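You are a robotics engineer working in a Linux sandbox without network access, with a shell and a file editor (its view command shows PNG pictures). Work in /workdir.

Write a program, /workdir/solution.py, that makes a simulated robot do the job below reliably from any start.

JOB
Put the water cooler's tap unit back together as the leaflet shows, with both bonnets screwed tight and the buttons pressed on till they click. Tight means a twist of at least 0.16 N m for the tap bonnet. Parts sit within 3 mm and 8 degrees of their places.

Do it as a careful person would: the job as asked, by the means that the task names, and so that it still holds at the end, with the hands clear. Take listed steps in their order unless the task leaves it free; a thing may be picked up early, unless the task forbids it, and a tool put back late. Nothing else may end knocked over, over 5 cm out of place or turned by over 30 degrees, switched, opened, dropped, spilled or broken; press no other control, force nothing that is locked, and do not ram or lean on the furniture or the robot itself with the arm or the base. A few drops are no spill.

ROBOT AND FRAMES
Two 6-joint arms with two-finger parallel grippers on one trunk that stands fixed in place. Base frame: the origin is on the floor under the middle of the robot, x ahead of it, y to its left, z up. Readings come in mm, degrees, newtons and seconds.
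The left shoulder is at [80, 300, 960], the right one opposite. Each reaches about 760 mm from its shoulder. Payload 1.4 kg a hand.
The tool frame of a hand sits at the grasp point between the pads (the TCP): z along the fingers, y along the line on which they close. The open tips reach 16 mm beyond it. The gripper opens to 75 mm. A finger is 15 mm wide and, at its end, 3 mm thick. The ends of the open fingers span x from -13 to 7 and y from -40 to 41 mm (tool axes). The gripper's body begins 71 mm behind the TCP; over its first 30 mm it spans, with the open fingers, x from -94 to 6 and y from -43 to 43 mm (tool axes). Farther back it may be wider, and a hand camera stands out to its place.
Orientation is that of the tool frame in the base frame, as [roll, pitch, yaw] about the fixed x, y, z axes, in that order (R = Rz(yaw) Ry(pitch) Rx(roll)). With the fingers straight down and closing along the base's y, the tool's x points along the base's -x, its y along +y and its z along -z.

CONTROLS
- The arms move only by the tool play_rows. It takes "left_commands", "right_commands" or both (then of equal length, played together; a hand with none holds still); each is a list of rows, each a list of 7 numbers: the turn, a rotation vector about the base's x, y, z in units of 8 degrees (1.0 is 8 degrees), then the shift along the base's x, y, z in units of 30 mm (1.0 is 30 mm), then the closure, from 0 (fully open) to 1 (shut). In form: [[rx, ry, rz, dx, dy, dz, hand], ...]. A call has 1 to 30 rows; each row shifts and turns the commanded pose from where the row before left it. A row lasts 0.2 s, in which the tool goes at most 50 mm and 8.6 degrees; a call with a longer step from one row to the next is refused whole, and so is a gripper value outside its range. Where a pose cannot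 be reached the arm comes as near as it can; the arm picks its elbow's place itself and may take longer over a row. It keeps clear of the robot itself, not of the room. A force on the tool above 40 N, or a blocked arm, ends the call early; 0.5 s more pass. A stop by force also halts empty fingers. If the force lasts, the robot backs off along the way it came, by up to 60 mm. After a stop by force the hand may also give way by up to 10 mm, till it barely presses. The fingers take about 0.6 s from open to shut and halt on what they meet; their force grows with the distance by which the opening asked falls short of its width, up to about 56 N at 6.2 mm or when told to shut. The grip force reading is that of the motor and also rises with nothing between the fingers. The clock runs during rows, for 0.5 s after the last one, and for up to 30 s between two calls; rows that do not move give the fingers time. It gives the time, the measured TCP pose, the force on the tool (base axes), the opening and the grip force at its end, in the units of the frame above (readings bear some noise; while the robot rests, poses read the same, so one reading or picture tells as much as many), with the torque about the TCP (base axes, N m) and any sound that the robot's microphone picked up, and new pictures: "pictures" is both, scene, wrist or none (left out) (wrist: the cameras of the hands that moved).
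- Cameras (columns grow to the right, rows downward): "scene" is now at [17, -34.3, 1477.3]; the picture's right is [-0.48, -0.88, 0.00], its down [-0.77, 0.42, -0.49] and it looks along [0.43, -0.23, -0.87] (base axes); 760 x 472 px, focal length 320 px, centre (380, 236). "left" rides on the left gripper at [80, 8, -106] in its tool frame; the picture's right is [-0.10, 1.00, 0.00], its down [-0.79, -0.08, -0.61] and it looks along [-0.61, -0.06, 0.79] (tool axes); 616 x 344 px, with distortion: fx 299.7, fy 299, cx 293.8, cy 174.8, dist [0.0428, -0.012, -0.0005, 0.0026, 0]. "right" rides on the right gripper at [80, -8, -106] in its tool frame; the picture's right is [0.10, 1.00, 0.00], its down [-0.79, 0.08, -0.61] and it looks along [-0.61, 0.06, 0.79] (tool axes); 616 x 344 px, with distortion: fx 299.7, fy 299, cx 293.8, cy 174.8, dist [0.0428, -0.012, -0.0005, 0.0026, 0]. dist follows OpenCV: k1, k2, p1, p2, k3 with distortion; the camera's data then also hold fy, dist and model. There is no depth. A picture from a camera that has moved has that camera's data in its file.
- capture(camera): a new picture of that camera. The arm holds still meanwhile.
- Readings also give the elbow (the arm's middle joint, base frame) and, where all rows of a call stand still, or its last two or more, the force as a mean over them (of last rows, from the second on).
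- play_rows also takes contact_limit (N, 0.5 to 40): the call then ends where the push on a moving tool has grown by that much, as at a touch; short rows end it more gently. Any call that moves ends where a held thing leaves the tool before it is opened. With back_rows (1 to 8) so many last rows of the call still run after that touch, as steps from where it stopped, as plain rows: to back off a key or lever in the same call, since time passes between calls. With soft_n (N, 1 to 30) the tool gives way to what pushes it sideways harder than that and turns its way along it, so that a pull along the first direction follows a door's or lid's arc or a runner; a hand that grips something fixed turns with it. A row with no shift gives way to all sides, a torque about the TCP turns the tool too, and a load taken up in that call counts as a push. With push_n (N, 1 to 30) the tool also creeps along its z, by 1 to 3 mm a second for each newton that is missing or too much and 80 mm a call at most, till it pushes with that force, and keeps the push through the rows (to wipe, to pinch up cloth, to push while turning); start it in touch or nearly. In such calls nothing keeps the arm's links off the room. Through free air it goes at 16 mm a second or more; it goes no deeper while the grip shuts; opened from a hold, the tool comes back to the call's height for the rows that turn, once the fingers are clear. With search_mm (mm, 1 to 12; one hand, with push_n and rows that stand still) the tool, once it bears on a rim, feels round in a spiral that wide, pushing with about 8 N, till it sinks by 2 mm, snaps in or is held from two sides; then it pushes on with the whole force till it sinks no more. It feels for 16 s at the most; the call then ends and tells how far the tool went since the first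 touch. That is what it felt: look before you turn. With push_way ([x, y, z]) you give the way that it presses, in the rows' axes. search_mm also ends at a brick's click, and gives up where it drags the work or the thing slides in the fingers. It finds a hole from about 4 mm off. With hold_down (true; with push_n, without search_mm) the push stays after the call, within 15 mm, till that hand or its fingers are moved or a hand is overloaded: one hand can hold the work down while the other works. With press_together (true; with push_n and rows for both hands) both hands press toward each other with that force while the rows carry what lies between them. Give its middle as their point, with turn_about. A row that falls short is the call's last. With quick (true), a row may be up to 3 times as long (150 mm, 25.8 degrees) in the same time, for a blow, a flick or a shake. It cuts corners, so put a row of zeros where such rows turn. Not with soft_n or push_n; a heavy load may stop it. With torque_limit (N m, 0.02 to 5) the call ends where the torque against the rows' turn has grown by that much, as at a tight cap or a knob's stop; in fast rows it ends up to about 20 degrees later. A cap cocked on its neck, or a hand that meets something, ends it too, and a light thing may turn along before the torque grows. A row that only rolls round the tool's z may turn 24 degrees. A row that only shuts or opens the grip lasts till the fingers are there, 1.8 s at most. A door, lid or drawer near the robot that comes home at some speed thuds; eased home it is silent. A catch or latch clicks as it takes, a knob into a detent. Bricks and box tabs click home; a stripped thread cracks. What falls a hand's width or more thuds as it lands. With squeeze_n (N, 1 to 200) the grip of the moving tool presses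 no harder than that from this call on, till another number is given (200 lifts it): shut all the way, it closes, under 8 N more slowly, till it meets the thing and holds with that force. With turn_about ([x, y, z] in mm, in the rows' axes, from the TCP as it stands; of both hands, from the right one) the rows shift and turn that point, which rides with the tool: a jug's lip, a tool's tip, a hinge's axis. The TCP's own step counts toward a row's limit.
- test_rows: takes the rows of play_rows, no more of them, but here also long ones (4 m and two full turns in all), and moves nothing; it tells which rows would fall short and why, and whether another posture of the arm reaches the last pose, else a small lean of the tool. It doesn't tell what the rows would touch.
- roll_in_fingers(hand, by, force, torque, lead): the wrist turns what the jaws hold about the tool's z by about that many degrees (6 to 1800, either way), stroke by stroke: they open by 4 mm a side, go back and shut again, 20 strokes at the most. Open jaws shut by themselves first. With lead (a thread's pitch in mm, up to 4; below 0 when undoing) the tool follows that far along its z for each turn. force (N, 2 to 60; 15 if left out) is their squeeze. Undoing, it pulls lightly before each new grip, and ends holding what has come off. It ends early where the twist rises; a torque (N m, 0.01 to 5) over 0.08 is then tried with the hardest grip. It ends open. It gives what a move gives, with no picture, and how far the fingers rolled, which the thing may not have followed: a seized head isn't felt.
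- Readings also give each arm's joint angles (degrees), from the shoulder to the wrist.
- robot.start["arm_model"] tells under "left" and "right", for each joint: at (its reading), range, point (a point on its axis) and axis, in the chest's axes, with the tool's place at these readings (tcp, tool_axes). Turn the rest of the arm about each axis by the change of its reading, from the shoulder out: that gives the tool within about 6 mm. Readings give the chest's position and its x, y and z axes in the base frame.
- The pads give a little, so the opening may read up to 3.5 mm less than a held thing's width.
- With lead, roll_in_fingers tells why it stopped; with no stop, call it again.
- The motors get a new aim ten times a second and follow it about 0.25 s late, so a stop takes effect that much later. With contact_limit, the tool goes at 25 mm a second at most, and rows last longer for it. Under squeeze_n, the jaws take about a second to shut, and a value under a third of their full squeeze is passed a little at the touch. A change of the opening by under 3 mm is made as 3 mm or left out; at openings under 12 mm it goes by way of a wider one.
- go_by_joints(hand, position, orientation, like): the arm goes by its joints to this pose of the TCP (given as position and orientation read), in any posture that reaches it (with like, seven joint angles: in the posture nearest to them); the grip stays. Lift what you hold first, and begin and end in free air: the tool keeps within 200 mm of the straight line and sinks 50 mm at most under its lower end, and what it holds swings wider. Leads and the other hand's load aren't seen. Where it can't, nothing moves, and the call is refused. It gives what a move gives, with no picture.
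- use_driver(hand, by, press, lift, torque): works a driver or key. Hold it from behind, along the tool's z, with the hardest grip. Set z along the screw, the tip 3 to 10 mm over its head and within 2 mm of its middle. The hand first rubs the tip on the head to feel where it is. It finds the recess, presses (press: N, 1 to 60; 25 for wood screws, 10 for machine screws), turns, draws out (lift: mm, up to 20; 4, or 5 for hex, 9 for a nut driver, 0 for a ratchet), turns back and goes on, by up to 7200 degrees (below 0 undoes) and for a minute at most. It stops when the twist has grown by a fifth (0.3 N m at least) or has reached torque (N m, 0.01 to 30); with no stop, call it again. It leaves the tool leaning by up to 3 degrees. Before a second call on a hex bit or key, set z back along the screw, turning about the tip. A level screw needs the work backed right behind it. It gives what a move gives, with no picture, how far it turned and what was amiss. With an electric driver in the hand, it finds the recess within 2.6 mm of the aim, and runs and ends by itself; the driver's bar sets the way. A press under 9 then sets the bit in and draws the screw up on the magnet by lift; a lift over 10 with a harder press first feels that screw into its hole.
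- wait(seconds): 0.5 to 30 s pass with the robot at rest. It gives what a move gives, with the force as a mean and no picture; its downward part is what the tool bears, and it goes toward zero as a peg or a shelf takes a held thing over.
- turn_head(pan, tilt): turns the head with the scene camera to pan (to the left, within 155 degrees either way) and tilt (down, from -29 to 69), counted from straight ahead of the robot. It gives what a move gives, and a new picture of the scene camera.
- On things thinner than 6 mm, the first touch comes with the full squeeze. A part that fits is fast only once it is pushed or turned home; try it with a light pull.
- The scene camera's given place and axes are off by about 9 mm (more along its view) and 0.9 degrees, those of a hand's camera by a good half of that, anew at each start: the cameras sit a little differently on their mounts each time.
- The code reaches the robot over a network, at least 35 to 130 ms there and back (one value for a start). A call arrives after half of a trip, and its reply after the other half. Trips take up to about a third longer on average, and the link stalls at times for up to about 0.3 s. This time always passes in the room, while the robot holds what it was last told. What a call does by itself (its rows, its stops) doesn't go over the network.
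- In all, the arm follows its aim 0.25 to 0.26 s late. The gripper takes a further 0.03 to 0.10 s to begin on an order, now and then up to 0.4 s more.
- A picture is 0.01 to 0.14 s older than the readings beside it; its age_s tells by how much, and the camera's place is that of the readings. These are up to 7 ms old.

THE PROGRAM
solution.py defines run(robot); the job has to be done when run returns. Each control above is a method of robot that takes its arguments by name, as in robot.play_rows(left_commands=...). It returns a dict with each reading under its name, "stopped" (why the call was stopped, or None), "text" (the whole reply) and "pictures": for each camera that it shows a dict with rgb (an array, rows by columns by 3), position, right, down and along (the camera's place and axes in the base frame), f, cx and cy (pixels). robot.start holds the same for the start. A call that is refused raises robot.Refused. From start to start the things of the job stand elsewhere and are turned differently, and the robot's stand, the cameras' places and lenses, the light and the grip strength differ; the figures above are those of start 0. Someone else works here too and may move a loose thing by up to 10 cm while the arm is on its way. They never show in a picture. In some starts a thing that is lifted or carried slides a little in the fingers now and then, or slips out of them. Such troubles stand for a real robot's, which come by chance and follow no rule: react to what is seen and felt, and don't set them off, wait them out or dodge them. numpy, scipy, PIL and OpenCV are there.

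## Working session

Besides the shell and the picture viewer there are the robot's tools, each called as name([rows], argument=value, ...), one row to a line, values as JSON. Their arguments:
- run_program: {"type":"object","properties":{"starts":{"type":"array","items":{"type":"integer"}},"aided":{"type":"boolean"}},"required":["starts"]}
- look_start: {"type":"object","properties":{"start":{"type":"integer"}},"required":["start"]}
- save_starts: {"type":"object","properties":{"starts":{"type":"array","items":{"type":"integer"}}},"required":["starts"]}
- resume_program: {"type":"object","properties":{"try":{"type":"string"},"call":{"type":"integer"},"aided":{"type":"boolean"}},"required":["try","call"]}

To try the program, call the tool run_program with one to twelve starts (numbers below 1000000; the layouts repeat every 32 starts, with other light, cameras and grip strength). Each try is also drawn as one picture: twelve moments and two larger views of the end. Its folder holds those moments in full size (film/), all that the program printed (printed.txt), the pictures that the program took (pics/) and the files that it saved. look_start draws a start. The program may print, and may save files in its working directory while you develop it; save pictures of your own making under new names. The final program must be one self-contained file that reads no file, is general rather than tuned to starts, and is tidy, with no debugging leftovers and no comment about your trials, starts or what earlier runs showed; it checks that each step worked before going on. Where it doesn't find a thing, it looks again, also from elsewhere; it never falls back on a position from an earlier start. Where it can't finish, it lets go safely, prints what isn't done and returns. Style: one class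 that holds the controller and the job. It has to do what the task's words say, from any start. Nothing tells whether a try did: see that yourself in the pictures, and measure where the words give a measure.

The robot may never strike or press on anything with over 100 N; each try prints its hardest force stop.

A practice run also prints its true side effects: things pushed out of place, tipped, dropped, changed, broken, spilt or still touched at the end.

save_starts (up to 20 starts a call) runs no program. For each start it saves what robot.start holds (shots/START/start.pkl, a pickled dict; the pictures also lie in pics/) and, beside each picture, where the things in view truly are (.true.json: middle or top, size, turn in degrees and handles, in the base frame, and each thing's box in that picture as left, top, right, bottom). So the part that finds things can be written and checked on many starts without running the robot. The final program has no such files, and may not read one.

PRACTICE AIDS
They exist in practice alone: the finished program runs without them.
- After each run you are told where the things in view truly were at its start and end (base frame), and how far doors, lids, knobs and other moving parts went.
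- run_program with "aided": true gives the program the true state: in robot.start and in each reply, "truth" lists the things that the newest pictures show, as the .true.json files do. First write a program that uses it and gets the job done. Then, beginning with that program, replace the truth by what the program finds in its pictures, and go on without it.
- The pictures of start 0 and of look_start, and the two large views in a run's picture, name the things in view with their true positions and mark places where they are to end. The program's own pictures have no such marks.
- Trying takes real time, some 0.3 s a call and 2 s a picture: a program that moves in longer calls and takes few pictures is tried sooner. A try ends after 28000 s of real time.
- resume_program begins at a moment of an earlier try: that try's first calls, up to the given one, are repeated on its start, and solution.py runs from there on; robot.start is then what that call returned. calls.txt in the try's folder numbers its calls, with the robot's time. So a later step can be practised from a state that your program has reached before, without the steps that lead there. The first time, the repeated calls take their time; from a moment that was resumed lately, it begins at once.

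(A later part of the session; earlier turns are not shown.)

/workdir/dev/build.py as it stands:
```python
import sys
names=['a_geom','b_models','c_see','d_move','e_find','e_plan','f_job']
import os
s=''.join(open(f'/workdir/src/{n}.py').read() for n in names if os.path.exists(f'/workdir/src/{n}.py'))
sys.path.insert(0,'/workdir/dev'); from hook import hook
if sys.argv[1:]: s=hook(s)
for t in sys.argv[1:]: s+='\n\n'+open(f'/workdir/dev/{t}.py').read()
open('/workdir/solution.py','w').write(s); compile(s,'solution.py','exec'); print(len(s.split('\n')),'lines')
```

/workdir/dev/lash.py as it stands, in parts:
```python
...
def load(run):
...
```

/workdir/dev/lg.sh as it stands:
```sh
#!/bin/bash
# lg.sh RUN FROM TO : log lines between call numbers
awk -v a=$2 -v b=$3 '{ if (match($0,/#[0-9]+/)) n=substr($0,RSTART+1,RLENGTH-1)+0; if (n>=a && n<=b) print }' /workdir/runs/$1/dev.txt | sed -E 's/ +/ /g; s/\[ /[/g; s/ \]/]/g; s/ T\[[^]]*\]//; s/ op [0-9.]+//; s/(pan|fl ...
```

View /workdir/runs/045_start83/film.png

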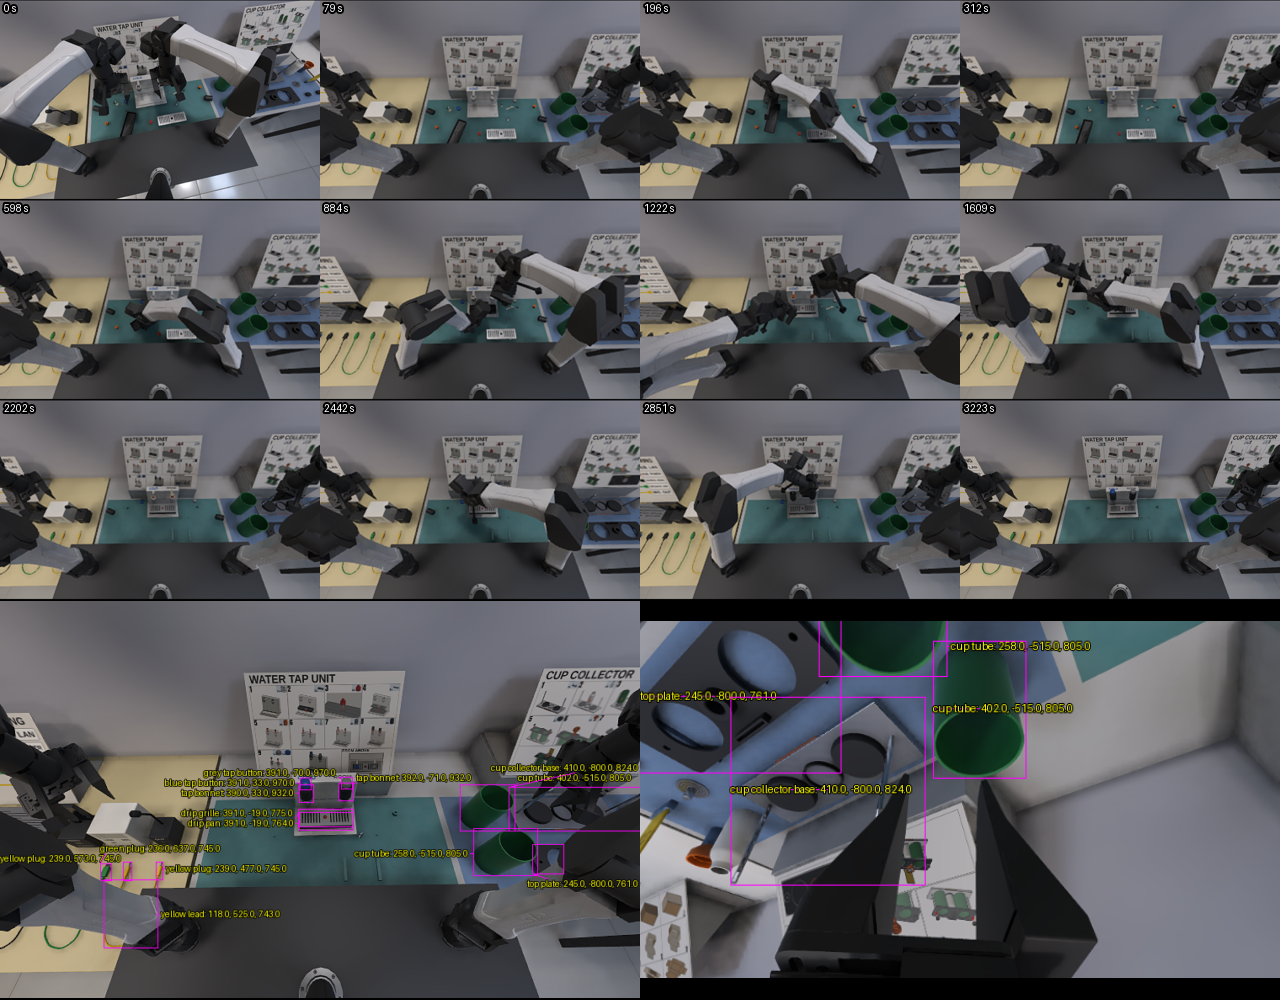

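```bash
cd /workdir && bash dev/lg.sh 045_start62 405 500 170; echo; bash dev/lg.sh 045_start62 790 860 170
```

```text
 #405 L un77 se53 se66 @left [-166.4 133.2 49.3] ax[0.6 -57.3] y144.2 d[-0.2 -1.6 -0.8] t92
 #407 L un72 un90 se49 se67 @left [-163.4 132. 17.8] ax[1.4 -57.3] y102.7 d[0.3 0.5 -0.5] t92
 settle 1 [-0.3 0.2 -0.4 0.8 0.7 0.9] 
 nudge #409 [-0.2 0.3 -0.4 0.4 0.9 -0.5] h -0.8 F[0. 0.9 2.6]
 #412 L un81 se61 se62 se61 se49 @mat [-160.1 129.2 9.1] ax[0.1 -57.3] y-89.8 d[0.5 0.5 0.1] t90
 PLAN seal -1 left grasp 7 lean 53 rating 16.1 to [0. -52.1 166.] [0. 0. 1.] 0s
 > take #413
 #417 L un96 se84 se83 se89 @mat [-159.4 128.4 9.] ax[-0.1 -57.3] y-89.9 d[1.1 -0.7 0.] t90
 #419 L un99 se76 se81 se70 @mat [-159.3 128.4 9.] ax[-0.3 -57.3] y-90.0 d[1.1 -0.2 0.] t90
 #421 L un99 se91 se92 se80 @mat [-159.3 128.4 9.] ax[-0.3 -57.3] y-90.0 d[1. -0. 0.] t90
 settle 2 [-0.6 0.3 0.6 -0.2 -0.6 -5.4] FAIL
 TROUBLE #423 the hand did not reach the seal
 PLAN seal -1 left grasp 7 lean 53 rating 11.5 to [0. -52.1 166.] [0. 0. 1.] 0s
 > take #426
 #430 L un97 se86 se86 se87 @mat [-159.1 128.4 9.] ax[-0.4 -57.3] y-90.0 d[1. -0.4 -0.] t90
 settle 1 [-0. 0.1 0.1 0.7 -1. 1.2] 
 #433 L un99 se77 se84 se73 @mat [-159.1 128.5 9.] ax[-0.5 -57.3] y-90.1 d[1. -0.2 -0.] t90
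 #435 L un99 se96 se96 se83 @mat [-159.1 128.5 9.] ax[-0.5 -57.3] y-90.1 d[1. -0. 0.] t90
 settle 2 [-0.4 0.4 -0.2 -0.6 0.4 -4.9] FAIL
 TROUBLE #437 the hand did not reach the seal
 PLAN seal -1 left grasp 11 lean 90 rating 16.0 to [0. -52.1 166.] [0. 0. 1.] 3s
 > take #440
 #443 L un99 se90 se93 se66 @mat [-158.3 128.2 9.] ax[-0.5 -57.3] y-90.0 d[1. 0.1 -0.] t90
 #445 L un99 se81 se81 se62 @mat [-158.3 128. 9.] ax[-0.5 -57.3] y-90.0 d[1. -0.2 -0.] t90
 #447 L un99 se79 se80 se56 @mat [-158.3 128. 9.] ax[-0.5 -57.3] y-90.0 d[1. -0.3 -0.] t90
 settle 4 [0. -0.7 0.8 0.2 0.2 0.] 
 #456 L un98 se67 se76 @left [-159.1 128.8 59.9] ax[-1.5 -57.3] y-123.4 d[1. -0.3 0.3] t90
 > mate #456
 #459 L un80 se67 se74 @left [-1.1 -54.7 195.3] ax[0. -1.] y-35.6 d[2.3 -0.9 1.2] t2
 #463 L un70 un75 se67 R un84 se97 @left [1.4 -51. 184.2] ax[0.4 -0.4] y-34.6 d[0.9 -0.1 0.1] t2
 settle 3 [-0.3 0.3 0.4 0.2 0.1 0.5] 
 nudge #467 [-0.3 0.3 0.4 -0. 0.3 -0.3] h 10.3 F[-1.1 1. 0.6]
 nudge #468 [-0.2 0.7 0.5 -0.7 0.6 -3.3] h 9.1 F[-1.9 0.5 0.5]
 nudge #469 [-0.1 0.7 0.6 -0.5 1. -4.8] h 9.4 F[0.1 0.4 0.3]
 nudge #470 [-0.5 0.8 0.6 -0.6 0.6 -4.] h 8.9 F[-0.1 0.7 -0.2]
 press 6 h 5.3 F[-0.5 1.5 5.2] 
 !#472 stopped in row 6 (left hand): the arm was blocked (hand on something outside); the commanded pose is now the measured one
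 press 10 h 2.6 F[0.3 -0.7 0.4] 
 #475 L un70 un71 se87 R un86 se99 @left [-0. -51.8 168.8] ax[0.5 -1.5] y-35.6 d[0.5 -0.1 -0.3] t4
 HOME seal behind [0. 0.1] above [2.8 2.6] 
 > leave_seated #475
 #479 L un79 se96 R un86 se99 @unit [-0.1 -51.7 166.4] ax[-0.4 -0.4] y-0.0 d[0.3 0.2 0.3] t0
 INSTALLED seal -1
 CHECKPOINT plunger1 call 479 t 837.4 cpu 75
 PLAN plunger 1 left grasp 5 lean 42 rating 24.3 to [0. 52.1 177.] [0. 0. 1.] 1s
 > take #482
 #485 L un90 pl97 @mat [-96.6 -22. 0.] ax[0. 0.] y0.0 d[0.5 -0.4 0.5] t0
 settle 1 [-0.5 -0.6 -0.5 -0.6 0.1 -0.6] 
 #488 L un72 un88 pl94 @mat [-100.3 -20.6 -0.1] ax[0. 0.] y-0.3 d[0.4 -0.2 0.4] t0
 settle 1 [0.2 -0.1 -0.2 -1.1 1.3 -1.6] 
 #491 L un94 pl96 @mat [-100.5 -20.8 -0.2] ax[0. 0.] y-0.3 d[0.2 -0.4 0.3] t0
 settle 5 [0. 0.4 -0.5 -3.4 2.3 -3.2] FAIL
 TROUBLE #496 the hand did not reach the plunger
 PLAN plunger 1 left grasp 5 lean 42 rating 24.1 to [-0. 52.1 177.] [0. 0. 1.] 1s
 > take #498

 #790 L un98 pl86 sp78 R un87 pl62 sp77 @left [3.4 -53.3 237.9] ax[-1.2 -1.] y-22.9 d[0.7 0.6 0.5] t2
 settle 7 [-0.4 0.4 1.6 0.4 -0. -0.3] 
 #799 L un88 pl82 sp79 R un92 pl60 sp58 @left [1.2 -52.6 234.4] ax[-0.5 -0.4] y-21.6 d[0.5 0.3 -0.1] t4
 settle 1 [-0.1 0.4 0.6 0.3 -0. -1.1] 
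 #802 L un94 pl77 sp62 R un92 pl64 sp76 @left [1.4 -52.8 234.5] ax[-0.6 0.1] y-20.6 d[-0.2 0.3 0.1] t4
 settle 8 [0.8 1.3 0.5 -1.4 0.6 -2.2] FAIL
 nudge #811 [1. 1.2 0.2 -1.9 1.2 -1.4] h 40.1 F[1. 0. 1.3]
 nudge #812 [0.9 1. 0.3 -1.5 1. -2.4] h 38.0 F[1.5 -1. 1.7]
 nudge #813 [0.9 1. 0.3 -1.4 1.1 -4.8] h 38.3 F[-0.3 -0.5 -0.2]
 nudge #814 [0.7 0.7 0.3 -1. 0.4 -0.3] h 34.1 F[0. -0.2 0.3]
 nudge #815 [0.5 0.3 -0.1 -1. -0.1 -1.9] h 31.5 F[-2.4 2.6 -1.5]
 nudge #816 [0.7 -0. -0.5 -1.8 1. 0.1] h 26.9 F[-1.4 1.9 -0.7]
 nudge #817 [0.8 0. -0.7 -2.3 1.1 -3.4] h 25.8 F[-0.6 0. -0.4]
 nudge #818 [0.7 -0.6 -0.9 -1.2 0.8 4.2] h 17.2 F[1.2 -0.7 0.4]
 nudge #819 [0.5 -0.9 -0.9 -0.4 0.3 -3.] h 15.6 F[0. -0.8 0.4]
 nudge #820 [0.4 -1. -1. -2.5 1.4 -0.3] h 11.4 F[0.5 -0.7 0.8]
 nudge #821 [0.3 -1.2 -1.3 -2.2 1. -1.8] h 8.6 F[0.8 -0.2 0.1]
 nudge #822 [0.4 -1.5 -1.5 -1.4 1. 0.4] h 3.7 F[0.9 -0.9 1.]
 nudge #823 [0.3 -1.7 -1.5 -1.1 0.7 -3.3] h 2.5 F[1. 0.7 0.9]
 nudge #824 [0.3 -1.7 -1.5 -1.1 0.8 -3.5] h 2.5 F[-0.5 1.5 -0.1]
 nudge #825 [0.3 -1.8 -1.4 -1.3 1.2 -3.6] h 1.7 F[-0.3 -0.6 0.1]
 nudge #826 [0.1 -1.4 -1. -2.6 1.5 -2.6] h 1.6 F[-0.8 1.2 -0.1]
 nudge #827 [0.3 -1.4 -1.4 -2.9 1.5 -3.3] h 1.3 F[0.2 -0.3 2.1]
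 #830 L un90 pl40 sp64 R un90 pl35 sp62 @left [5.4 -55.2 193.3] ax[1. 0.4] y-18.8 d[0. -0.2 -0.1] t6
 HOME spring behind [4.7 4.8] above [1.2 1.2] @unit [0.7 -51.9 177.2] ax[0.1 -0.1] y0.0 d[-4.8 4. -0.3] t13
 > leave_seated #830
 #834 L un97 pl33 sp60 sp88 R un89 pl26 sp42 sp65 @unit [3.7 -54.2 193.4] ax[13.3 -7.9] y1.0 d[0.1 0.6 0.6] t12
 #838 L un96 sp65 sp71 R un91 sp39 sp65 @unit [4.7 -55.3 191.5] ax[8. -3.] y0.2 d[0.4 0.3 -1.] t12
 #841 L un93 sp60 sp60 R un88 sp54 sp88 @unit [5.2 -54.7 189.6] ax[6.4 -5.7] y0.3 d[0.6 0.4 -2.9] t12
 TROUBLE #841 the spring sits askew
 PLAN spring -1 left grasp 6 lean 48 rating 19.6 to [0. -52.1 192.] [0. 0. 1.] 0s
 > take #843
 #846 L un98 sp80 @unit [5.2 -54.7 189.6] ax[6.8 -5.1] y0.3 d[0.7 0.5 -2.9] t12
 #848 L un97 sp55 sp77 @unit [5.2 -55.3 192.7] ax[10.4 -3.] y0.8 d[1.2 0.2 0.1] t12
 settle 2 [-0.2 -0.2 -0.5 0. -1. 0.4] 
 #852 L un95 sp61 @unit [5.5 -55.5 192.4] ax[10.1 -3.6] y0.8 d[1.5 -0.1 -0.2] t12
 settle 2 [0.8 -0. 0.3 -0.6 0.2 0.6] 
 #858 L un37 un96 sp86 @left [-0.3 -50.4 224.4] ax[15. -6.5] y-40.3 d[1.2 -0.3 0.6] t15
 > mate #858
```

```bash
cd /workdir && cp -r src /tmp/src_046 && python3 dev/build.py && tail -22 solution.py
```

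```text
2281 lines
            return None

    def install(self, name, side):
        self.setbacks.clear()
        return any(self.attempt(self.advance, name, side) for _ in range(14))

    def run(self):
        for number, (name, side) in enumerate(STEPS):
            if not self.install(name, side):
                print('Not done:', ', '.join(name for name, _ in STEPS[number:]))
                break
        else:
            print('The tap unit is assembled.')
        self.attempt(self.recover)
        for hand in self.hands:
            if hand.held:
                self.attempt(self.let_go, hand)
            self.attempt(self.park, hand)


def run(robot):
    TapUnitJob(robot).run()
```

run_program(starts=[325,326,329,331,335])

```text
start 325: the program ran to its end; ended at 1882 s after 1228 calls; force stops 0; side effects: none; picture: runs/046_start325/film.png
truly, at the start (base frame, mm): tap seal middle [589.0, 265.0, 751.0], turned 25.0 degrees; tap plunger middle [367.0, 177.0, 766.0], turned -30.0 degrees; tap spring middle [371.0, 278.0, 748.0], turned 115.0 degrees; tap seal middle [418.0, -218.0, 751.0], turned 115.0 degrees; tap plunger middle [463.0, -163.0, 766.0], turned 124.0 degrees; drip pan middle [238.0, 104.0, 752.0], turned 105.0 degrees; drip float middle [414.0, -174.0, 752.0], turned -179.0 degrees; drip grille middle [235.0, -125.0, 755.0], turned -90.0 degrees; tap bonnet middle [455.0, 235.0, 757.0], turned 86.0 degrees; blue tap button middle [415.0, 326.0, 748.0], turned -79.0 degrees; tap bonnet middle [517.0, -286.0, 757.0], turned 70.0 degrees; grey tap button middle [404.0, -411.0, 748.0], turned 37.0 degrees; cooler tap unit middle [410.0, -20.0, 829.0], turned -90.0 degrees; tap unit leaflet middle [592.0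, -17.0, 973.0], turned -91.0 degrees; cup tube middle [258.0, -515.0, 805.0], turned -90.0 degrees; yellow plug middle [239.0, 477.0, 745.0], turned -90.0 degrees
truly, at the end (base frame, mm): tap plunger middle [390.0, 32.0, 943.0], turned -38.0 degrees; tap plunger middle [390.0, -72.0, 943.0], turned 104.0 degrees; drip pan middle [389.0, -21.0, 764.0], turned 91.0 degrees; drip grille middle [389.0, -21.0, 775.0], turned -89.0 degrees; tap bonnet middle [391.0, -72.0, 932.0], turned 143.0 degrees; blue tap button middle [390.0, 32.0, 970.0], turned -101.0 degrees; tap bonnet middle [390.0, 32.0, 932.0], turned -149.0 degrees; grey tap button middle [390.0, -72.0, 970.0], turned 129.0 degrees; cup tube middle [258.0, -515.0, 805.0], turned -90.0 degrees; cup tube middle [402.0, -515.0, 805.0], turned -90.0 degrees; yellow plug middle [239.0, 477.0, 745.0], turned -90.0 degrees; yellow plug middle [239.0, 573.0, 745.0], turned -90.0 degrees; green plug middle [236.0, 637.0, 745.0], turned -90.0 degrees; yellow lead middle [118.0, 525.0, 743.0]; top plate middle [245.0, -800.0, 761.0], turned -90.0 degrees; cup collector base middle [410.0, -800.0, 824.0], turned -90.0 degrees
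The tap unit is assembled.

start 326: the program ran to its end; ended at 2365 s after 1369 calls; force stops 0; side effects: none; picture: runs/046_start326/film.png
truly, at the start (base frame, mm): tap seal middle [419.0, 449.0, 751.0], turned 126.0 degrees; tap plunger middle [396.0, -31.0, 766.0], turned 8.0 degrees; tap spring middle [508.0, 282.0, 748.0], turned 95.0 degrees; tap seal middle [433.0, -202.0, 751.0], turned 85.0 degrees; tap plunger middle [346.0, 97.0, 766.0], turned -3.0 degrees; tap spring middle [394.0, 126.0, 748.0], turned 162.0 degrees; drip pan middle [326.0, 262.0, 752.0], turned -84.0 degrees; drip float middle [487.0, -82.0, 752.0], turned -180.0 degrees; drip grille middle [335.0, -25.0, 755.0], turned -90.0 degrees; tap bonnet middle [552.0, 392.0, 757.0], turned 17.0 degrees; blue tap button middle [464.0, 369.0, 748.0], turned -101.0 degrees; tap bonnet middle [567.0, -251.0, 757.0], turned -171.0 degrees; grey tap button middle [439.0, -143.0, 748.0], turned 79.0 degrees; cup tube middle [358.0, -415.0, 805.0], turned -90.0 degrees; cup tube middle [502.0, -415.0, 805.0], turned -90.0 degrees; cooler tap unit middle [510.0, 80.0, 829.0], turned -90.0 degrees
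truly, at the end (base frame, mm): drip pan middle [488.0, 80.0, 764.0], turned -88.0 degrees; drip grille middle [488.0, 80.0, 775.0], turned 92.0 degrees; tap bonnet middle [491.0, 28.0, 932.0], turned -131.0 degrees; blue tap button middle [487.0, 131.0, 970.0], turned -128.0 degrees; tap bonnet middle [488.0, 131.0, 932.0], turned -128.0 degrees; grey tap button middle [491.0, 28.0, 970.0], turned 101.0 degrees; cup tube middle [358.0, -415.0, 805.0], turned -90.0 degrees; yellow plug middle [339.0, 577.0, 745.0], turned -90.0 degrees; cup tube middle [502.0, -415.0, 805.0], turned -90.0 degrees; yellow lead middle [218.0, 625.0, 743.0]; yellow plug middle [339.0, 673.0, 745.0], turned -90.0 degrees; top plate middle [345.0, -700.0, 761.0], turned -90.0 degrees; green plug middle [337.0, 737.0, 745.0], turned -90.0 degrees; cup collector base middle [510.0, -700.0, 824.0], turned -90.0 degrees
Trouble: the spring has moved
Trouble: the fingers missed the spring
Trouble: the fingers missed the spring
Trouble: the spring has moved
Trouble: the spring has moved
Trouble: found no way to grasp the spring and seat it
Trouble: the spring has moved
Trouble: found no way to grasp the spring and seat it
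The tap unit is assembled.

start 329: the program ran to its end; ended at 6380 s after 2582 calls; force stops 0; side effects: none; picture: runs/046_start329/film.png
truly, at the start (base frame, mm): tap seal middle [392.0, -22.0, 751.0], turned 1.0 degrees; tap plunger middle [420.0, 182.0, 766.0], turned 74.0 degrees; tap spring middle [402.0, -132.0, 748.0], turned -6.0 degrees; tap plunger middle [489.0, -212.0, 766.0], turned 90.0 degrees; tap spring middle [438.0, -210.0, 748.0], turned 172.0 degrees; drip pan middle [324.0, 103.0, 752.0], turned -89.0 degrees; drip float middle [293.0, -325.0, 752.0], turned 18.0 degrees; drip grille middle [335.0, -174.0, 755.0], turned -90.0 degrees; tap bonnet middle [544.0, 89.0, 757.0], turned -120.0 degrees; blue tap button middle [413.0, 126.0, 748.0], turned 166.0 degrees; tap bonnet middle [523.0, -463.0, 757.0], turned -101.0 degrees; grey tap button middle [402.0, -282.0, 748.0], turned -82.0 degrees; yellow plug middle [339.0, 427.0, 745.0], turned -90.0 degrees; cooler tap unit middle [510.0, -70.0, 829.0], turned -90.0 degrees; yellow lead middle [218.0, 475.0, 743.0]; yellow plug middle [339.0, 523.0, 745.0], turned -90.0 degrees
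truly, at the end (base frame, mm): tap plunger middle [491.0, -120.0, 943.0], turned 42.0 degrees; tap spring middle [491.0, -120.0, 940.0], turned -4.0 degrees; tap seal middle [491.0, -121.0, 917.0], turned 113.0 degrees; drip pan middle [491.0, -70.0, 764.0], turned -90.0 degrees; drip float middle [490.0, -70.0, 768.0], turned 65.0 degrees; drip grille middle [491.0, -70.0, 775.0], turned 90.0 degrees; tap bonnet middle [492.0, -17.0, 932.0], turned -102.0 degrees; blue tap button middle [413.0, 126.0, 748.0], turned 166.0 degrees; tap bonnet middle [561.0, -536.0, 758.0], turned -138.0 degrees; grey tap button middle [402.0, -282.0, 748.0], turned -82.0 degrees; cup tube middle [358.0, -565.0, 805.0], turned -90.0 degrees; yellow plug middle [339.0, 523.0, 745.0], turned -90.0 degrees; yellow plug middle [339.0, 427.0, 745.0], turned -90.0 degrees; yellow lead middle [218.0, 475.0, 743.0]; green plug middle [336.0, 587.0, 745.0], turned -90.0 degrees; cup tube middle [502.0, -565.0, 805.0], turned -90.0 degrees
Trouble: the bonnet has moved
Trouble: the bonnet has moved
Trouble: the bonnet has moved
Trouble: the bonnet has moved
Trouble: the bonnet has moved
Trouble: the bonnet is not to be seen
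Trouble: the bonnet is not to be seen
Trouble: the bonnet is not to be seen
Trouble: the bonnet is not to be seen
Trouble: the bonnet is not to be seen
Trouble: the bonnet is not to be seen
Trouble: the bonnet is not to be seen
Trouble: the bonnet is not to be seen
Trouble: the fingers missed the bonnet
Trouble: the bonnet is not to be seen
Trouble: the bonnet is not to be seen
Trouble: the bonnet is not to be seen
Trouble: the bonnet has moved
Trouble: the bonnet is not to be seen
Not done: bonnet, blue button, grey button

start 331: the program ran to its end; ended at 2238 s after 1351 calls; force stops 0; side effects: none; picture: runs/046_start331/film.png
truly, at the start (base frame, mm): tap seal middle [333.0, -30.0, 751.0], turned -85.0 degrees; tap plunger middle [396.0, -69.0, 766.0], turned -107.0 degrees; tap spring middle [434.0, 83.0, 748.0], turned -152.0 degrees; tap seal middle [567.0, -298.0, 751.0], turned -34.0 degrees; tap plunger middle [296.0, -312.0, 766.0], turned 157.0 degrees; tap spring middle [612.0, -354.0, 748.0], turned 30.0 degrees; drip pan middle [316.0, 193.0, 752.0], turned -83.0 degrees; drip float middle [519.0, -267.0, 752.0], turned 174.0 degrees; drip grille middle [335.0, -175.0, 755.0], turned -90.0 degrees; tap bonnet middle [452.0, 166.0, 757.0], turned 14.0 degrees; blue tap button middle [582.0, 283.0, 748.0], turned -12.0 degrees; tap bonnet middle [412.0, -230.0, 757.0], turned 0.0 degrees; grey tap button middle [399.0, -302.0, 748.0], turned -131.0 degrees; cooler tap unit middle [510.0, -70.0, 829.0], turned -90.0 degrees; tap unit leaflet middle [694.0, -70.0, 973.0], turned -90.0 degrees; yellow plug middle [339.0, 427.0, 745.0], turned -90.0 degrees
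truly, at the end (base frame, mm): tap plunger middle [492.0, -17.0, 943.0], turned -109.0 degrees; tap plunger middle [492.0, -121.0, 943.0], turned -175.0 degrees; drip pan middle [491.0, -68.0, 764.0], turned -90.0 degrees; drip grille middle [491.0, -68.0, 775.0], turned 90.0 degrees; tap bonnet middle [492.0, -17.0, 932.0], turned -20.0 degrees; blue tap button middle [492.0, -17.0, 970.0], turned -48.0 degrees; tap bonnet middle [491.0, -121.0, 932.0], turned -112.0 degrees; grey tap button middle [492.0, -121.0, 970.0], turned -48.0 degrees; cup tube middle [358.0, -565.0, 805.0], turned -90.0 degrees; yellow plug middle [339.0, 523.0, 745.0], turned -90.0 degrees; yellow plug middle [339.0, 427.0, 745.0], turned -90.0 degrees; cup tube middle [502.0, -565.0, 805.0], turned -90.0 degrees; yellow lead middle [218.0, 475.0, 743.0]; green plug middle [336.0, 587.0, 745.0], turned -90.0 degrees
Trouble: the grey button slipped out
Trouble: the right hand did not get out of the way
Trouble: the grey button lies the other way round
The tap unit is assembled.

start 335: the program ran to its end; ended at 2019 s after 1210 calls; force stops 0; side effects: none; picture: runs/046_start335/film.png
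truly, at the start (base frame, mm): tap seal middle [357.0, 263.0, 751.0], turned 99.0 degrees; tap spring middle [491.0, 234.0, 748.0], turned 8.0 degrees; tap seal middle [456.0, -81.0, 751.0], turned 151.0 degrees; tap plunger middle [533.0, -326.0, 766.0], turned 92.0 degrees; tap spring middle [412.0, -260.0, 748.0], turned 12.0 degrees; drip pan middle [391.0, 97.0, 752.0], turned 171.0 degrees; drip float middle [555.0, -274.0, 752.0], turned 127.0 degrees; drip grille middle [385.0, -75.0, 755.0], turned -90.0 degrees; tap bonnet middle [423.0, 372.0, 757.0], turned -70.0 degrees; blue tap button middle [592.0, 236.0, 748.0], turned -92.0 degrees; tap bonnet middle [695.0, -238.0, 757.0], turned -29.0 degrees; grey tap button middle [511.0, -110.0, 748.0], turned -17.0 degrees; cup tube middle [408.0, -465.0, 805.0], turned -90.0 degrees; cup tube middle [552.0, -465.0, 805.0], turned -90.0 degrees; cooler tap unit middle [560.0, 30.0, 829.0], turned -90.0 degrees; top plate middle [395.0, -750.0, 761.0], turned -90.0 degrees
truly, at the end (base frame, mm): tap plunger middle [541.0, 81.0, 943.0], turned -104.0 degrees; tap plunger middle [542.0, -23.0, 943.0], turned 122.0 degrees; drip pan middle [541.0, 28.0, 764.0], turned 91.0 degrees; drip grille middle [540.0, 28.0, 775.0], turned -89.0 degrees; tap bonnet middle [541.0, 81.0, 932.0], turned -180.0 degrees; blue tap button middle [541.0, 81.0, 970.0], turned -131.0 degrees; tap bonnet middle [542.0, -23.0, 932.0], turned 71.0 degrees; grey tap button middle [542.0, -23.0, 970.0], turned -7.0 degrees; cup tube middle [408.0, -465.0, 805.0], turned -90.0 degrees; yellow lead middle [268.0, 575.0, 743.0]; yellow plug middle [389.0, 527.0, 745.0], turned -90.0 degrees; yellow plug middle [389.0, 623.0, 745.0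], turned -90.0 degrees; cup tube middle [552.0, -465.0, 805.0], turned -90.0 degrees; green plug middle [387.0, 687.0, 745.0], turned -90.0 degrees; top plate middle [395.0, -750.0, 761.0], turned -90.0 degrees
Trouble: the spring slipped out
Trouble: the hand did not reach the bonnet
Trouble: the bonnet has moved
The tap unit is assembled.
```

View /workdir/runs/046_start329/film.png

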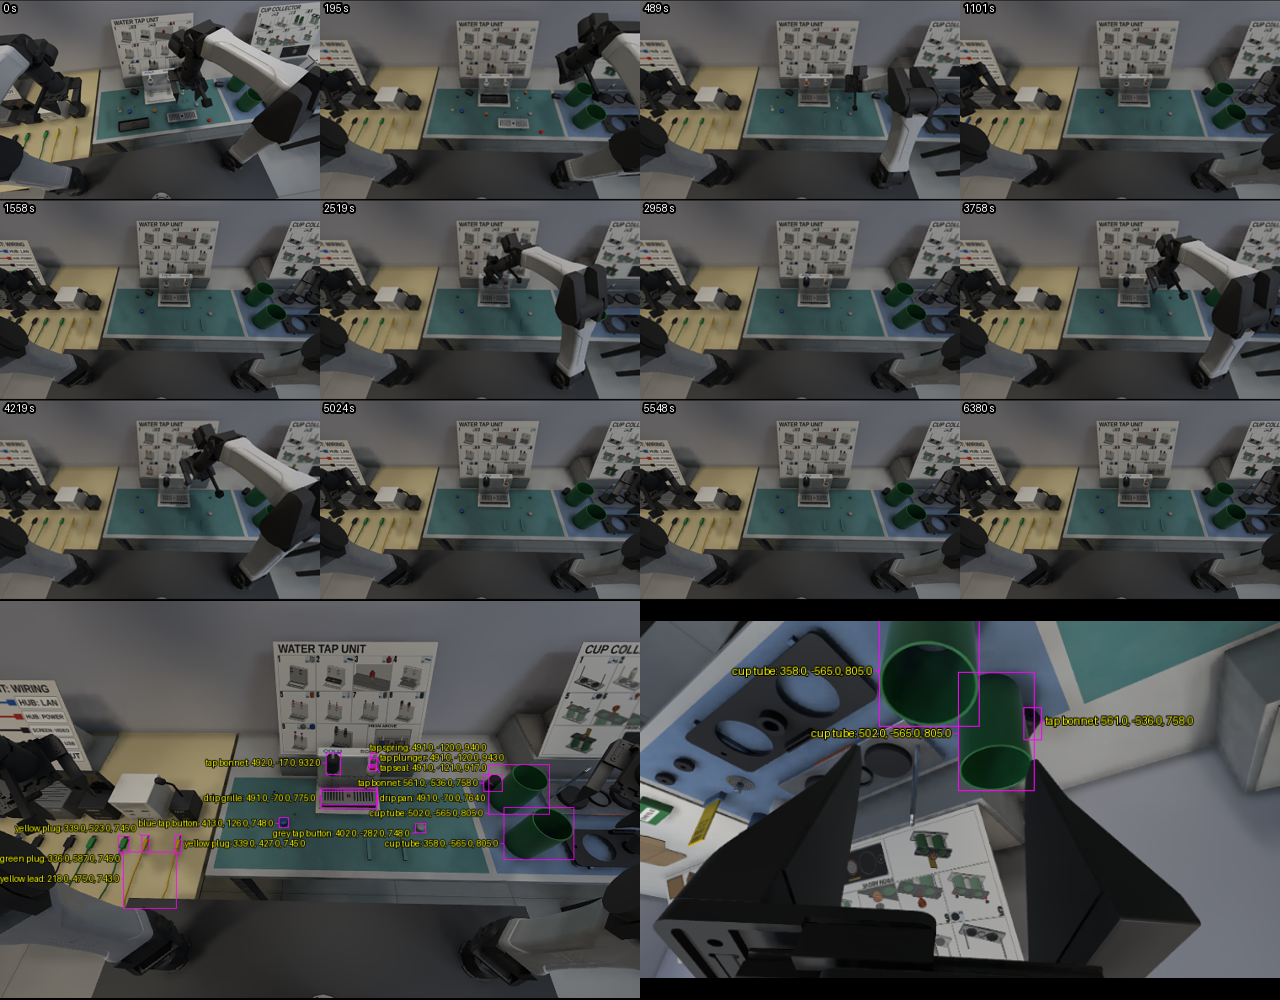

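```bash
cd /workdir; head -c 600 runs/046_start329/calls.txt; echo; ls runs/046_start329/pics | wc -l; ls runs/046_start329/pics | tail -5; grep -n "moved\|Someone\|someone" runs/046_start329/calls.txt | head
```

```text
1 2.8 s play_rows
2 7.2 s play_rows
3 8.4 s turn_head
4 13.8 s play_rows
5 13.9 s capture
6 18.3 s play_rows
7 18.5 s capture
8 24.2 s play_rows
9 29.0 s play_rows
10 29.1 s capture
11 33.1 s play_rows
12 33.3 s capture
13 35.3 s play_rows
14 35.4 s capture
15 38.4 s play_rows
16 38.5 s capture
17 41.0 s play_rows
18 41.0 s capture
19 43.6 s play_rows
20 43.7 s capture
21 48.5 s play_rows
22 55.2 s play_rows
23 56.0 s play_rows
24 56.1 s capture
25 59.0 s play_rows
26 59.1 s capture
27 62.4 s play_rows
28 62.5 s capture
29 64.8 s play_rows
30 65.0 s capture
31 70.5 s play_rows
32 71.6 s turn_h
1848
992_left.png
996_right.json
996_right.png
998_right.json
998_right.png
```

```bash
cd /workdir && ls runs/046_start329/pics | grep scene.png | sort -n | tr '\n' ' '; python3 - <<'EOF'
import cv2,glob,os,numpy as np,json
fs=sorted(glob.glob('/workdir/runs/046_start329/pics/*scene.png'),key=lambda f:int(os.path.basename(f).split('_')[0]))
T=[]
for f in fs[1:13]:
    im=cv2.imread(f)[170:330,420:680]; im=cv2.convertScaleAbs(im,alpha=1.8); im=cv2.resize(im,None,fx=1.6,fy=1.6,interpolation=cv2.INTER_CUBIC)
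    cv2.putText(im,os.path.basename(f),(4,16),0,.6,(0,255,255),2); T.append(im)
while len(T)%3: T.append(T[0]*0)
cv2.imwrite('/tmp/a.png',np.vstack([np.hstack(T[i:i+3]) for i in range(0,len(T),3)]))
EOF
```

```text
000_scene.png 004_scene.png 041_scene.png 588_scene.png 709_scene.png 722_scene.png 824_scene.png 840_scene.png 974_scene.png 1076_scene.png 1377_scene.png 1466_scene.png 1560_scene.png 1655_scene.png 1735_scene.png 1817_scene.png 1901_scene.png 2000_scene.png 2086_scene.png 2195_scene.png 2277_scene.png 2379_scene.png 2474_scene.png 2575_scene.png 
```

View /tmp/a.png

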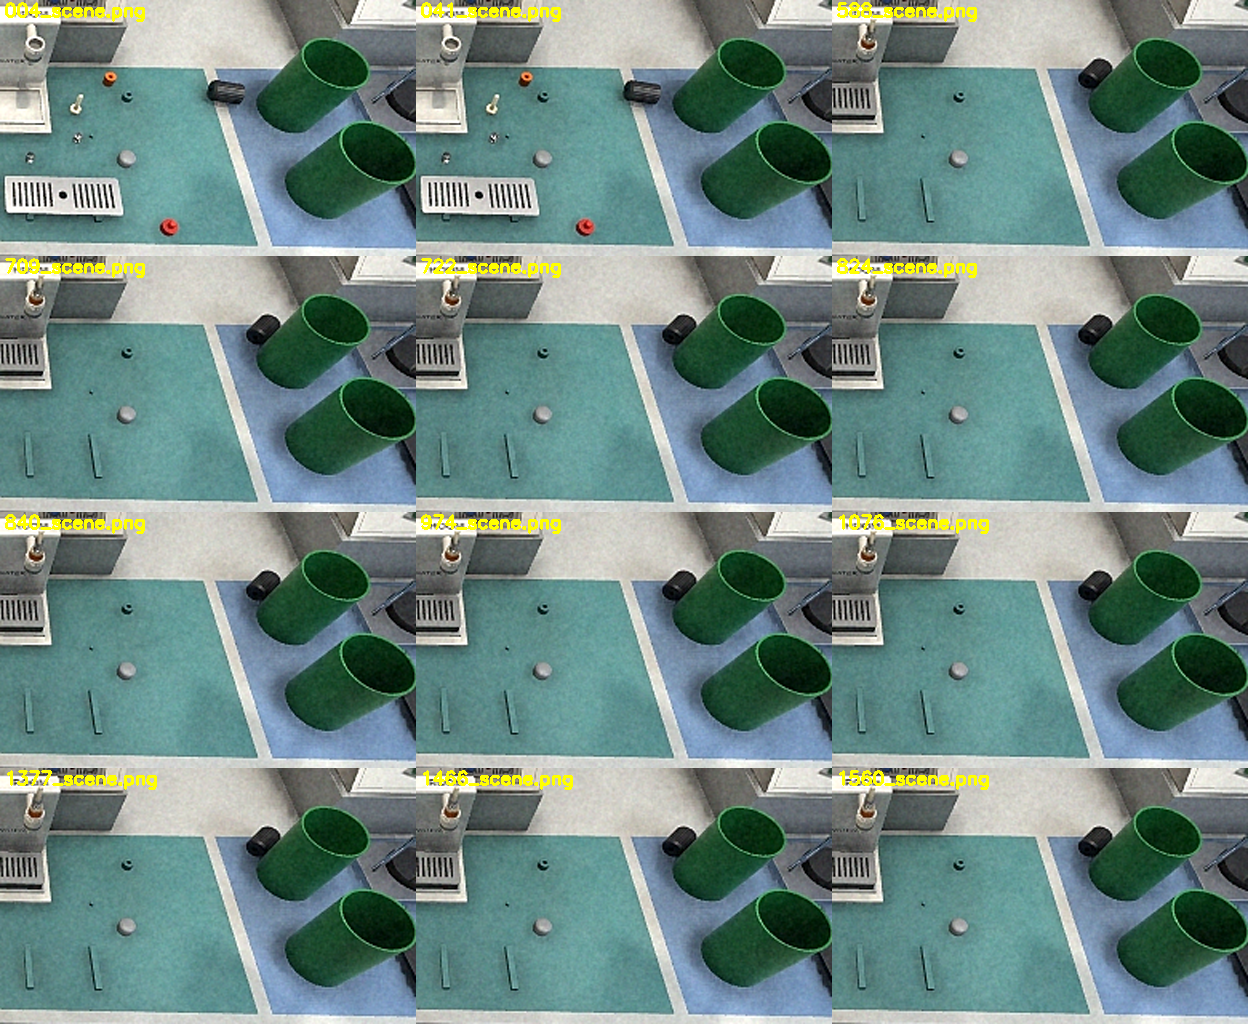

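```bash
cd /workdir && sed -n 560,625p runs/046_start329/calls.txt | tr '\n' ';' | sed 's/play_rows/p/g; s/capture/C/g; s/ s / /g'; cat > dev/pm.py <<'EOF'
# pm.py RUN a b cols scale : montage of raw pics of a run between numbers
import cv2,glob,os,sys,numpy as np
run,a,b,cols,sc=sys.argv[1],int(sys.argv[2]),int(sys.argv[3]),int(sys.argv[4]),float(sys.argv[5])
num=lambda f:int(os.path.basename(f).split('_')[0])
fs=sorted([f for f in glob.glob(f'/workdir/runs/{run}/pics/*.png') if a<=num(f)<=b],key=num); T=[]
for f in fs:
    im=cv2.imread(f); im=cv2.convertScaleAbs(im,alpha=235/max(60,np.percentile(im,99)))
    if 'scene' not in f: im=im[::-1,::-1]
    im=cv2.resize(im,(int(616*sc),int(344*sc)),interpolation=cv2.INTER_AREA); cv2.putText(im,os.path.basename(f)[:-4],(4,16),0,.55,(0,255,255),2); T.append(im)
while len(T)%cols: T.append(T[0]*0)
cv2.imwrite('/tmp/a.png',np.vstack([np.hstack(T[i:i+cols]) for i in range(0,len(T),cols)]))
EOF
rm -f /tmp/a.png; python3 dev/pm.py 046_start329 572 612 4 0.62
```

```text
560 940.7 p;561 947.6 p;562 949.3 p;563 949.4 C;564 953.2 p;565 953.3 C;566 959.8 p;567 964.5 p;568 964.6 C;569 969.5 p;570 969.6 C;571 974.1 p;572 974.2 C;573 980.4 p;574 980.5 C;575 985.8 p;576 985.9 C;577 989.0 p;578 989.1 C;579 990.5 p;580 990.6 C;581 999.0 p;582 1000.2 p;583 1000.3 C;584 1008.0 p;585 1011.8 p;586 1011.9 C;587 1015.6 p;588 1015.7 C;589 1017.2 p;590 1017.3 C;591 1022.8 p;592 1028.8 p;593 1028.9 C;594 1037.4 p;595 1041.5 p;596 1041.6 C;597 1046.2 p;598 1052.9 p;599 1053.7 p;600 1053.8 C;601 1058.3 p;602 1058.5 C;603 1061.8 p;604 1061.9 C;605 1065.5 p;606 1065.6 C;607 1072.7 p;608 1077.0 p;609 1077.0 C;610 1081.7 p;611 1086.1 p;612 1086.2 C;613 1089.2 p;614 1089.3 C;615 1092.2 p;616 1092.3 C;617 1100.9 p;618 1102.1 p;619 1106.3 p;620 1106.4 C;621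 1111.0 p;622 1116.7 p;623 1116.8 C;624 1120.8 p;625 1120.9 C;
```

View /tmp/a.png

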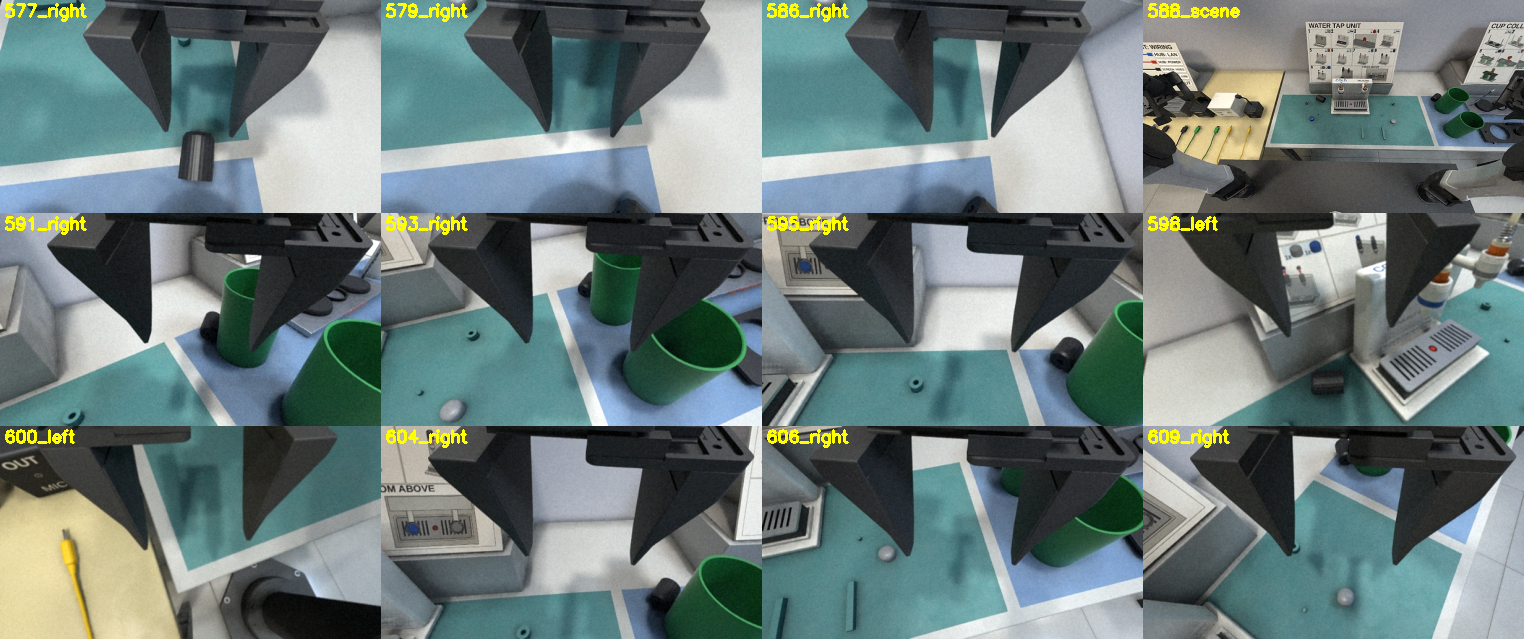

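```bash
cd /workdir && export OMP_NUM_THREADS=1 OPENBLAS_NUM_THREADS=1; cat dev/layouts.py dev/falls.py | head -90; python3 - <<'EOF'
import json,glob
f=glob.glob('/workdir/shots/9/pics/*scene*.true.json')+glob.glob('/workdir/shots/9/*scene*.true.json'); print(f)
seen={}
for f in glob.glob('/workdir/shots/*/pics/*.true.json'):
    T=json.load(open(f)); T=T if isinstance(T,list) else T.get('things',T)
    U=[t for t in T if t['name']=='cooler tap unit']
    if not U: continue
    u=U[0]['centre']
    for t in T:
        if not t['name'].startswith(('tap s','tap p','tap b','drip','blue t','grey t')):
            k=(t['name'],round(t['centre'][0]-u[0]+16.5),round(t['centre'][1]-u[1]),t['centre'][2]-740)
            seen[k]=(t.get('size'),t.get('yaw'))
for k,v in sorted(seen.items()): print(k,v)
EOF
```

```text
"""offline planning over all layouts: layouts.py [list]"""
import sys,re
sys.path.insert(0,'/workdir/dev'); from lib import *
exec(job_source())
def log(*a): pass
def layout(n,seed=None):
    st=pickle.load(open('/workdir/shots/%d/start.pkl'%n,'rb'))
    class R: start=st; Refused=Exception
    j=Dev(Wrap(R))
    blk=open('/workdir/all_starts.txt').read().split('== ')[n+1].split('\n')[1:]; T=[]
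    for l in blk:
        if '[' not in l: continue
        name=l[:l.index('[')].strip(); v=[float(x) for x in re.findall(r'-?\d+\.?\d*',l[l.index('['):])]
        if name in NAMES: T.append(dict(name=name,centre=v[:3],yaw=v[6],tilt=v[7],foot_top_z=v[8:10]))
    U=[t for t in T if t['name']=='cooler tap unit']; g=[t for t in T if t['name']=='drip grille']
    O=truth_frame(U[0]) if U else shift(g[0]['centre'][0]+158.5,g[0]['centre'][1]+105,740)
    j.put(j.mat,None,O,0,0); j.put(j.unit,j.mat,O,0,0)
    for t in T:
        k=NAMES[t['name']]
        if k=='unit': continue
        p=[p for p in j.parts if p.name.split()[0]==k and not p.known][0]; j.put(p,j.mat,truth_frame(t),0,0)
    for h in j.hands:
        if seed is not None:
            e=np.random.default_rng(seed*7+h.side+1).normal(size=6)*JOINT_ERROR; f=forward(h.shoulder,TRUED_POSTURE)
            j.state[h.states[:6]]=e; j.state[h.states[12:]]=-joint_twists(f,f[-1,:3,3])[3:]@e
        j.note_posture(h,forward(h.shoulder,np.array([40*h.side,3,88,72,0,0])*DEG)[-1],75)
    return j
def simulate(j,show=True):
    out=[]
    for name,side in STEPS:
        parts=[p for p in j.parts if p.name==name and p.known and p.parent is j.mat]
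        if not parts: out.append(name[:4]+':absent'); continue
        tag=''
        for k in range(4):
            try: m=TapUnitJob.plan(j,parts,side)
            except RuntimeError: out.append('%s:NONE%s'%(name[:4],[j.local(p)[:2,3].round().tolist() for p in parts])); m=None; break
            if j.leeway: tag+='L'
            if m.rating<12: tag+='(%.0f)'%m.rating
            if m.pull is not None:
                tag+='G%s'%m.pull[:2].round().tolist(); j.put(m.part,j.mat,shift(*m.pull)@j.where(m.part),0,0); m.part.drags+=1; continue
            if m.side is not None: break
            tag+='D'; j.put(m.part,j.mat,j.where(j.mat)@m.target,0,0)
        if tag: out.append(name[:4]+':'+tag)
        j.put(m.part if m else parts[0],j.unit,j.where(j.unit)@seat(parts[0].kind,side),0,0)
        if name=='bonnet' and m:
            try: r=TapUnitJob.plan_strokes(j,m.part); (r[2]-r[3])/DEG<59 and out.append('stroke%.0f'%((r[2]-r[3])/DEG))
            except RuntimeError: out.append('stroke:NONE')
    return out
if __name__=='__main__':
    for n in map(int,sys.argv[1].split(',')):
        t=time.process_time(); j=layout(n,n+int(sys.argv[2]) if len(sys.argv)>2 else None); print(n,j.where(j.mat)[:2,3].round(),*simulate(j),'%.0fs'%(time.process_time()-t),flush=True)
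"""offline coverage of fallen parts: falls.py FROM TO [kinds]"""
import sys
sys.path.insert(0,'/workdir/dev'); _a=sys.argv; sys.argv=sys.argv[:1]
exec(open('/workdir/dev/layouts.py').read().split("if __name__")[0]); sys.argv=_a
def case(seed,kinds=None):
    R=np.random.default_rng(seed); n=int(R.integers(32)); j=layout(n,seed)
    cand=[i for i,(name,_) in enumerate(STEPS) if (not kinds and name not in('pan','grille') or kinds and name.split()[-1] in kinds)]
    i=int(R.choice(cand))
    for name,side in STEPS[:i]:
        P=[p for p in j.parts if p.name==name and p.known and p.parent is j.mat]
        if P: j.put(P[0],j.unit,j.where(j.unit)@seat(P[0].kind,side),0,0)
    name,side=STEPS[i]; P=[p for p in j.parts if p.name==name and p.known and p.parent is j.mat]
    if not P: return None
    p=P[0]; home=j.local(p); p.home=home; O=j.obstacles(j.hands[0],[p])[1:]
    for _ in range(200):
        r=int(R.integers(len(RESTS[p.kind]))); 
        if r==0 and R.random()<.7: continue
        xy=home[:2,3]+R.normal(size=2)*45+R.uniform(0,.6)*-home[:2,3]*(R.random()<.4); F=j.where(j.mat)@shift(*xy)@turn(Z*R.uniform(0,6.28))@RESTS[p.kind][r]
        if xy[0]>-225 and distances(O,carry(F,j.skins[p.kind])).min()>0.5: break
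    j.put(p,j.mat,F,0,0); return j,p,side,'L%d %s r%d at %s yaw %.0f'%(n,name,r,xy.round(),azimuth(F[:3,2])/DEG)
def solve(j,p,side):
    tag=''
    for k in range(6):
        try: m=TapUnitJob.plan(j,[p],side)
        except RuntimeError: return tag+' NONE'
        if j.leeway: tag+='L'
        if m.rating<10: tag+='(%.0f)'%m.rating
        if m.pull is not None:
            tag+='G'; j.put(p,j.mat,shift(*m.pull)@j.where(p),0,0); p.drags+=1; continue
        if m.side is not None: return tag+'S'
        tag+='D%d'%m.number; j.put(p,j.mat,j.where(j.mat)@m.target,0,0)
    return tag+' LOOP'
if __name__=='__main__':
    kinds=sys.argv[3].split(',') if len(sys.argv)>3 else None; bad=tot=0
    for seed in (range(int(sys.argv[1]),int(sys.argv[2])) if sys.argv[2]!='-' else map(int,sys.argv[1].split(','))):
        c=case(seed,kinds)
        if not c: continue
        t=time.process_time(); r=solve(*c[:3]); tot+=1; bad+=r[-1]!='S'
        if r[-1]!='S' or 'L' in r or '(' in r or sys.argv[2]=='-': print(seed,c[3],r,'%.0fs'%(time.process_time()-t),flush=True)
['/workdir/shots/9/pics/000_scene.true.json']
('cooler tap unit', 16, 0, 89.0) ([200.0, 130.0, 178.0], -90.0)
('cup tube', -136, -495, 65.0) ([92.0, 92.0, 130.0], -90.0)
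('cup tube', 8, -495, 65.0) ([92.0, 92.0, 130.0], -90.0)
('tap unit leaflet', 196, 4, 233.0) ([420.0, 193.0, 265.0], -90.0)
('tap unit leaflet', 200, 0, 233.0) ([420.0, 193.0, 265.0], -90.0)
('yellow lead', -276, 545, 3.0) (None, None)
('yellow plug', -154, 497, 5.0) ([11.0, 11.0, 54.0], -90.0)
```

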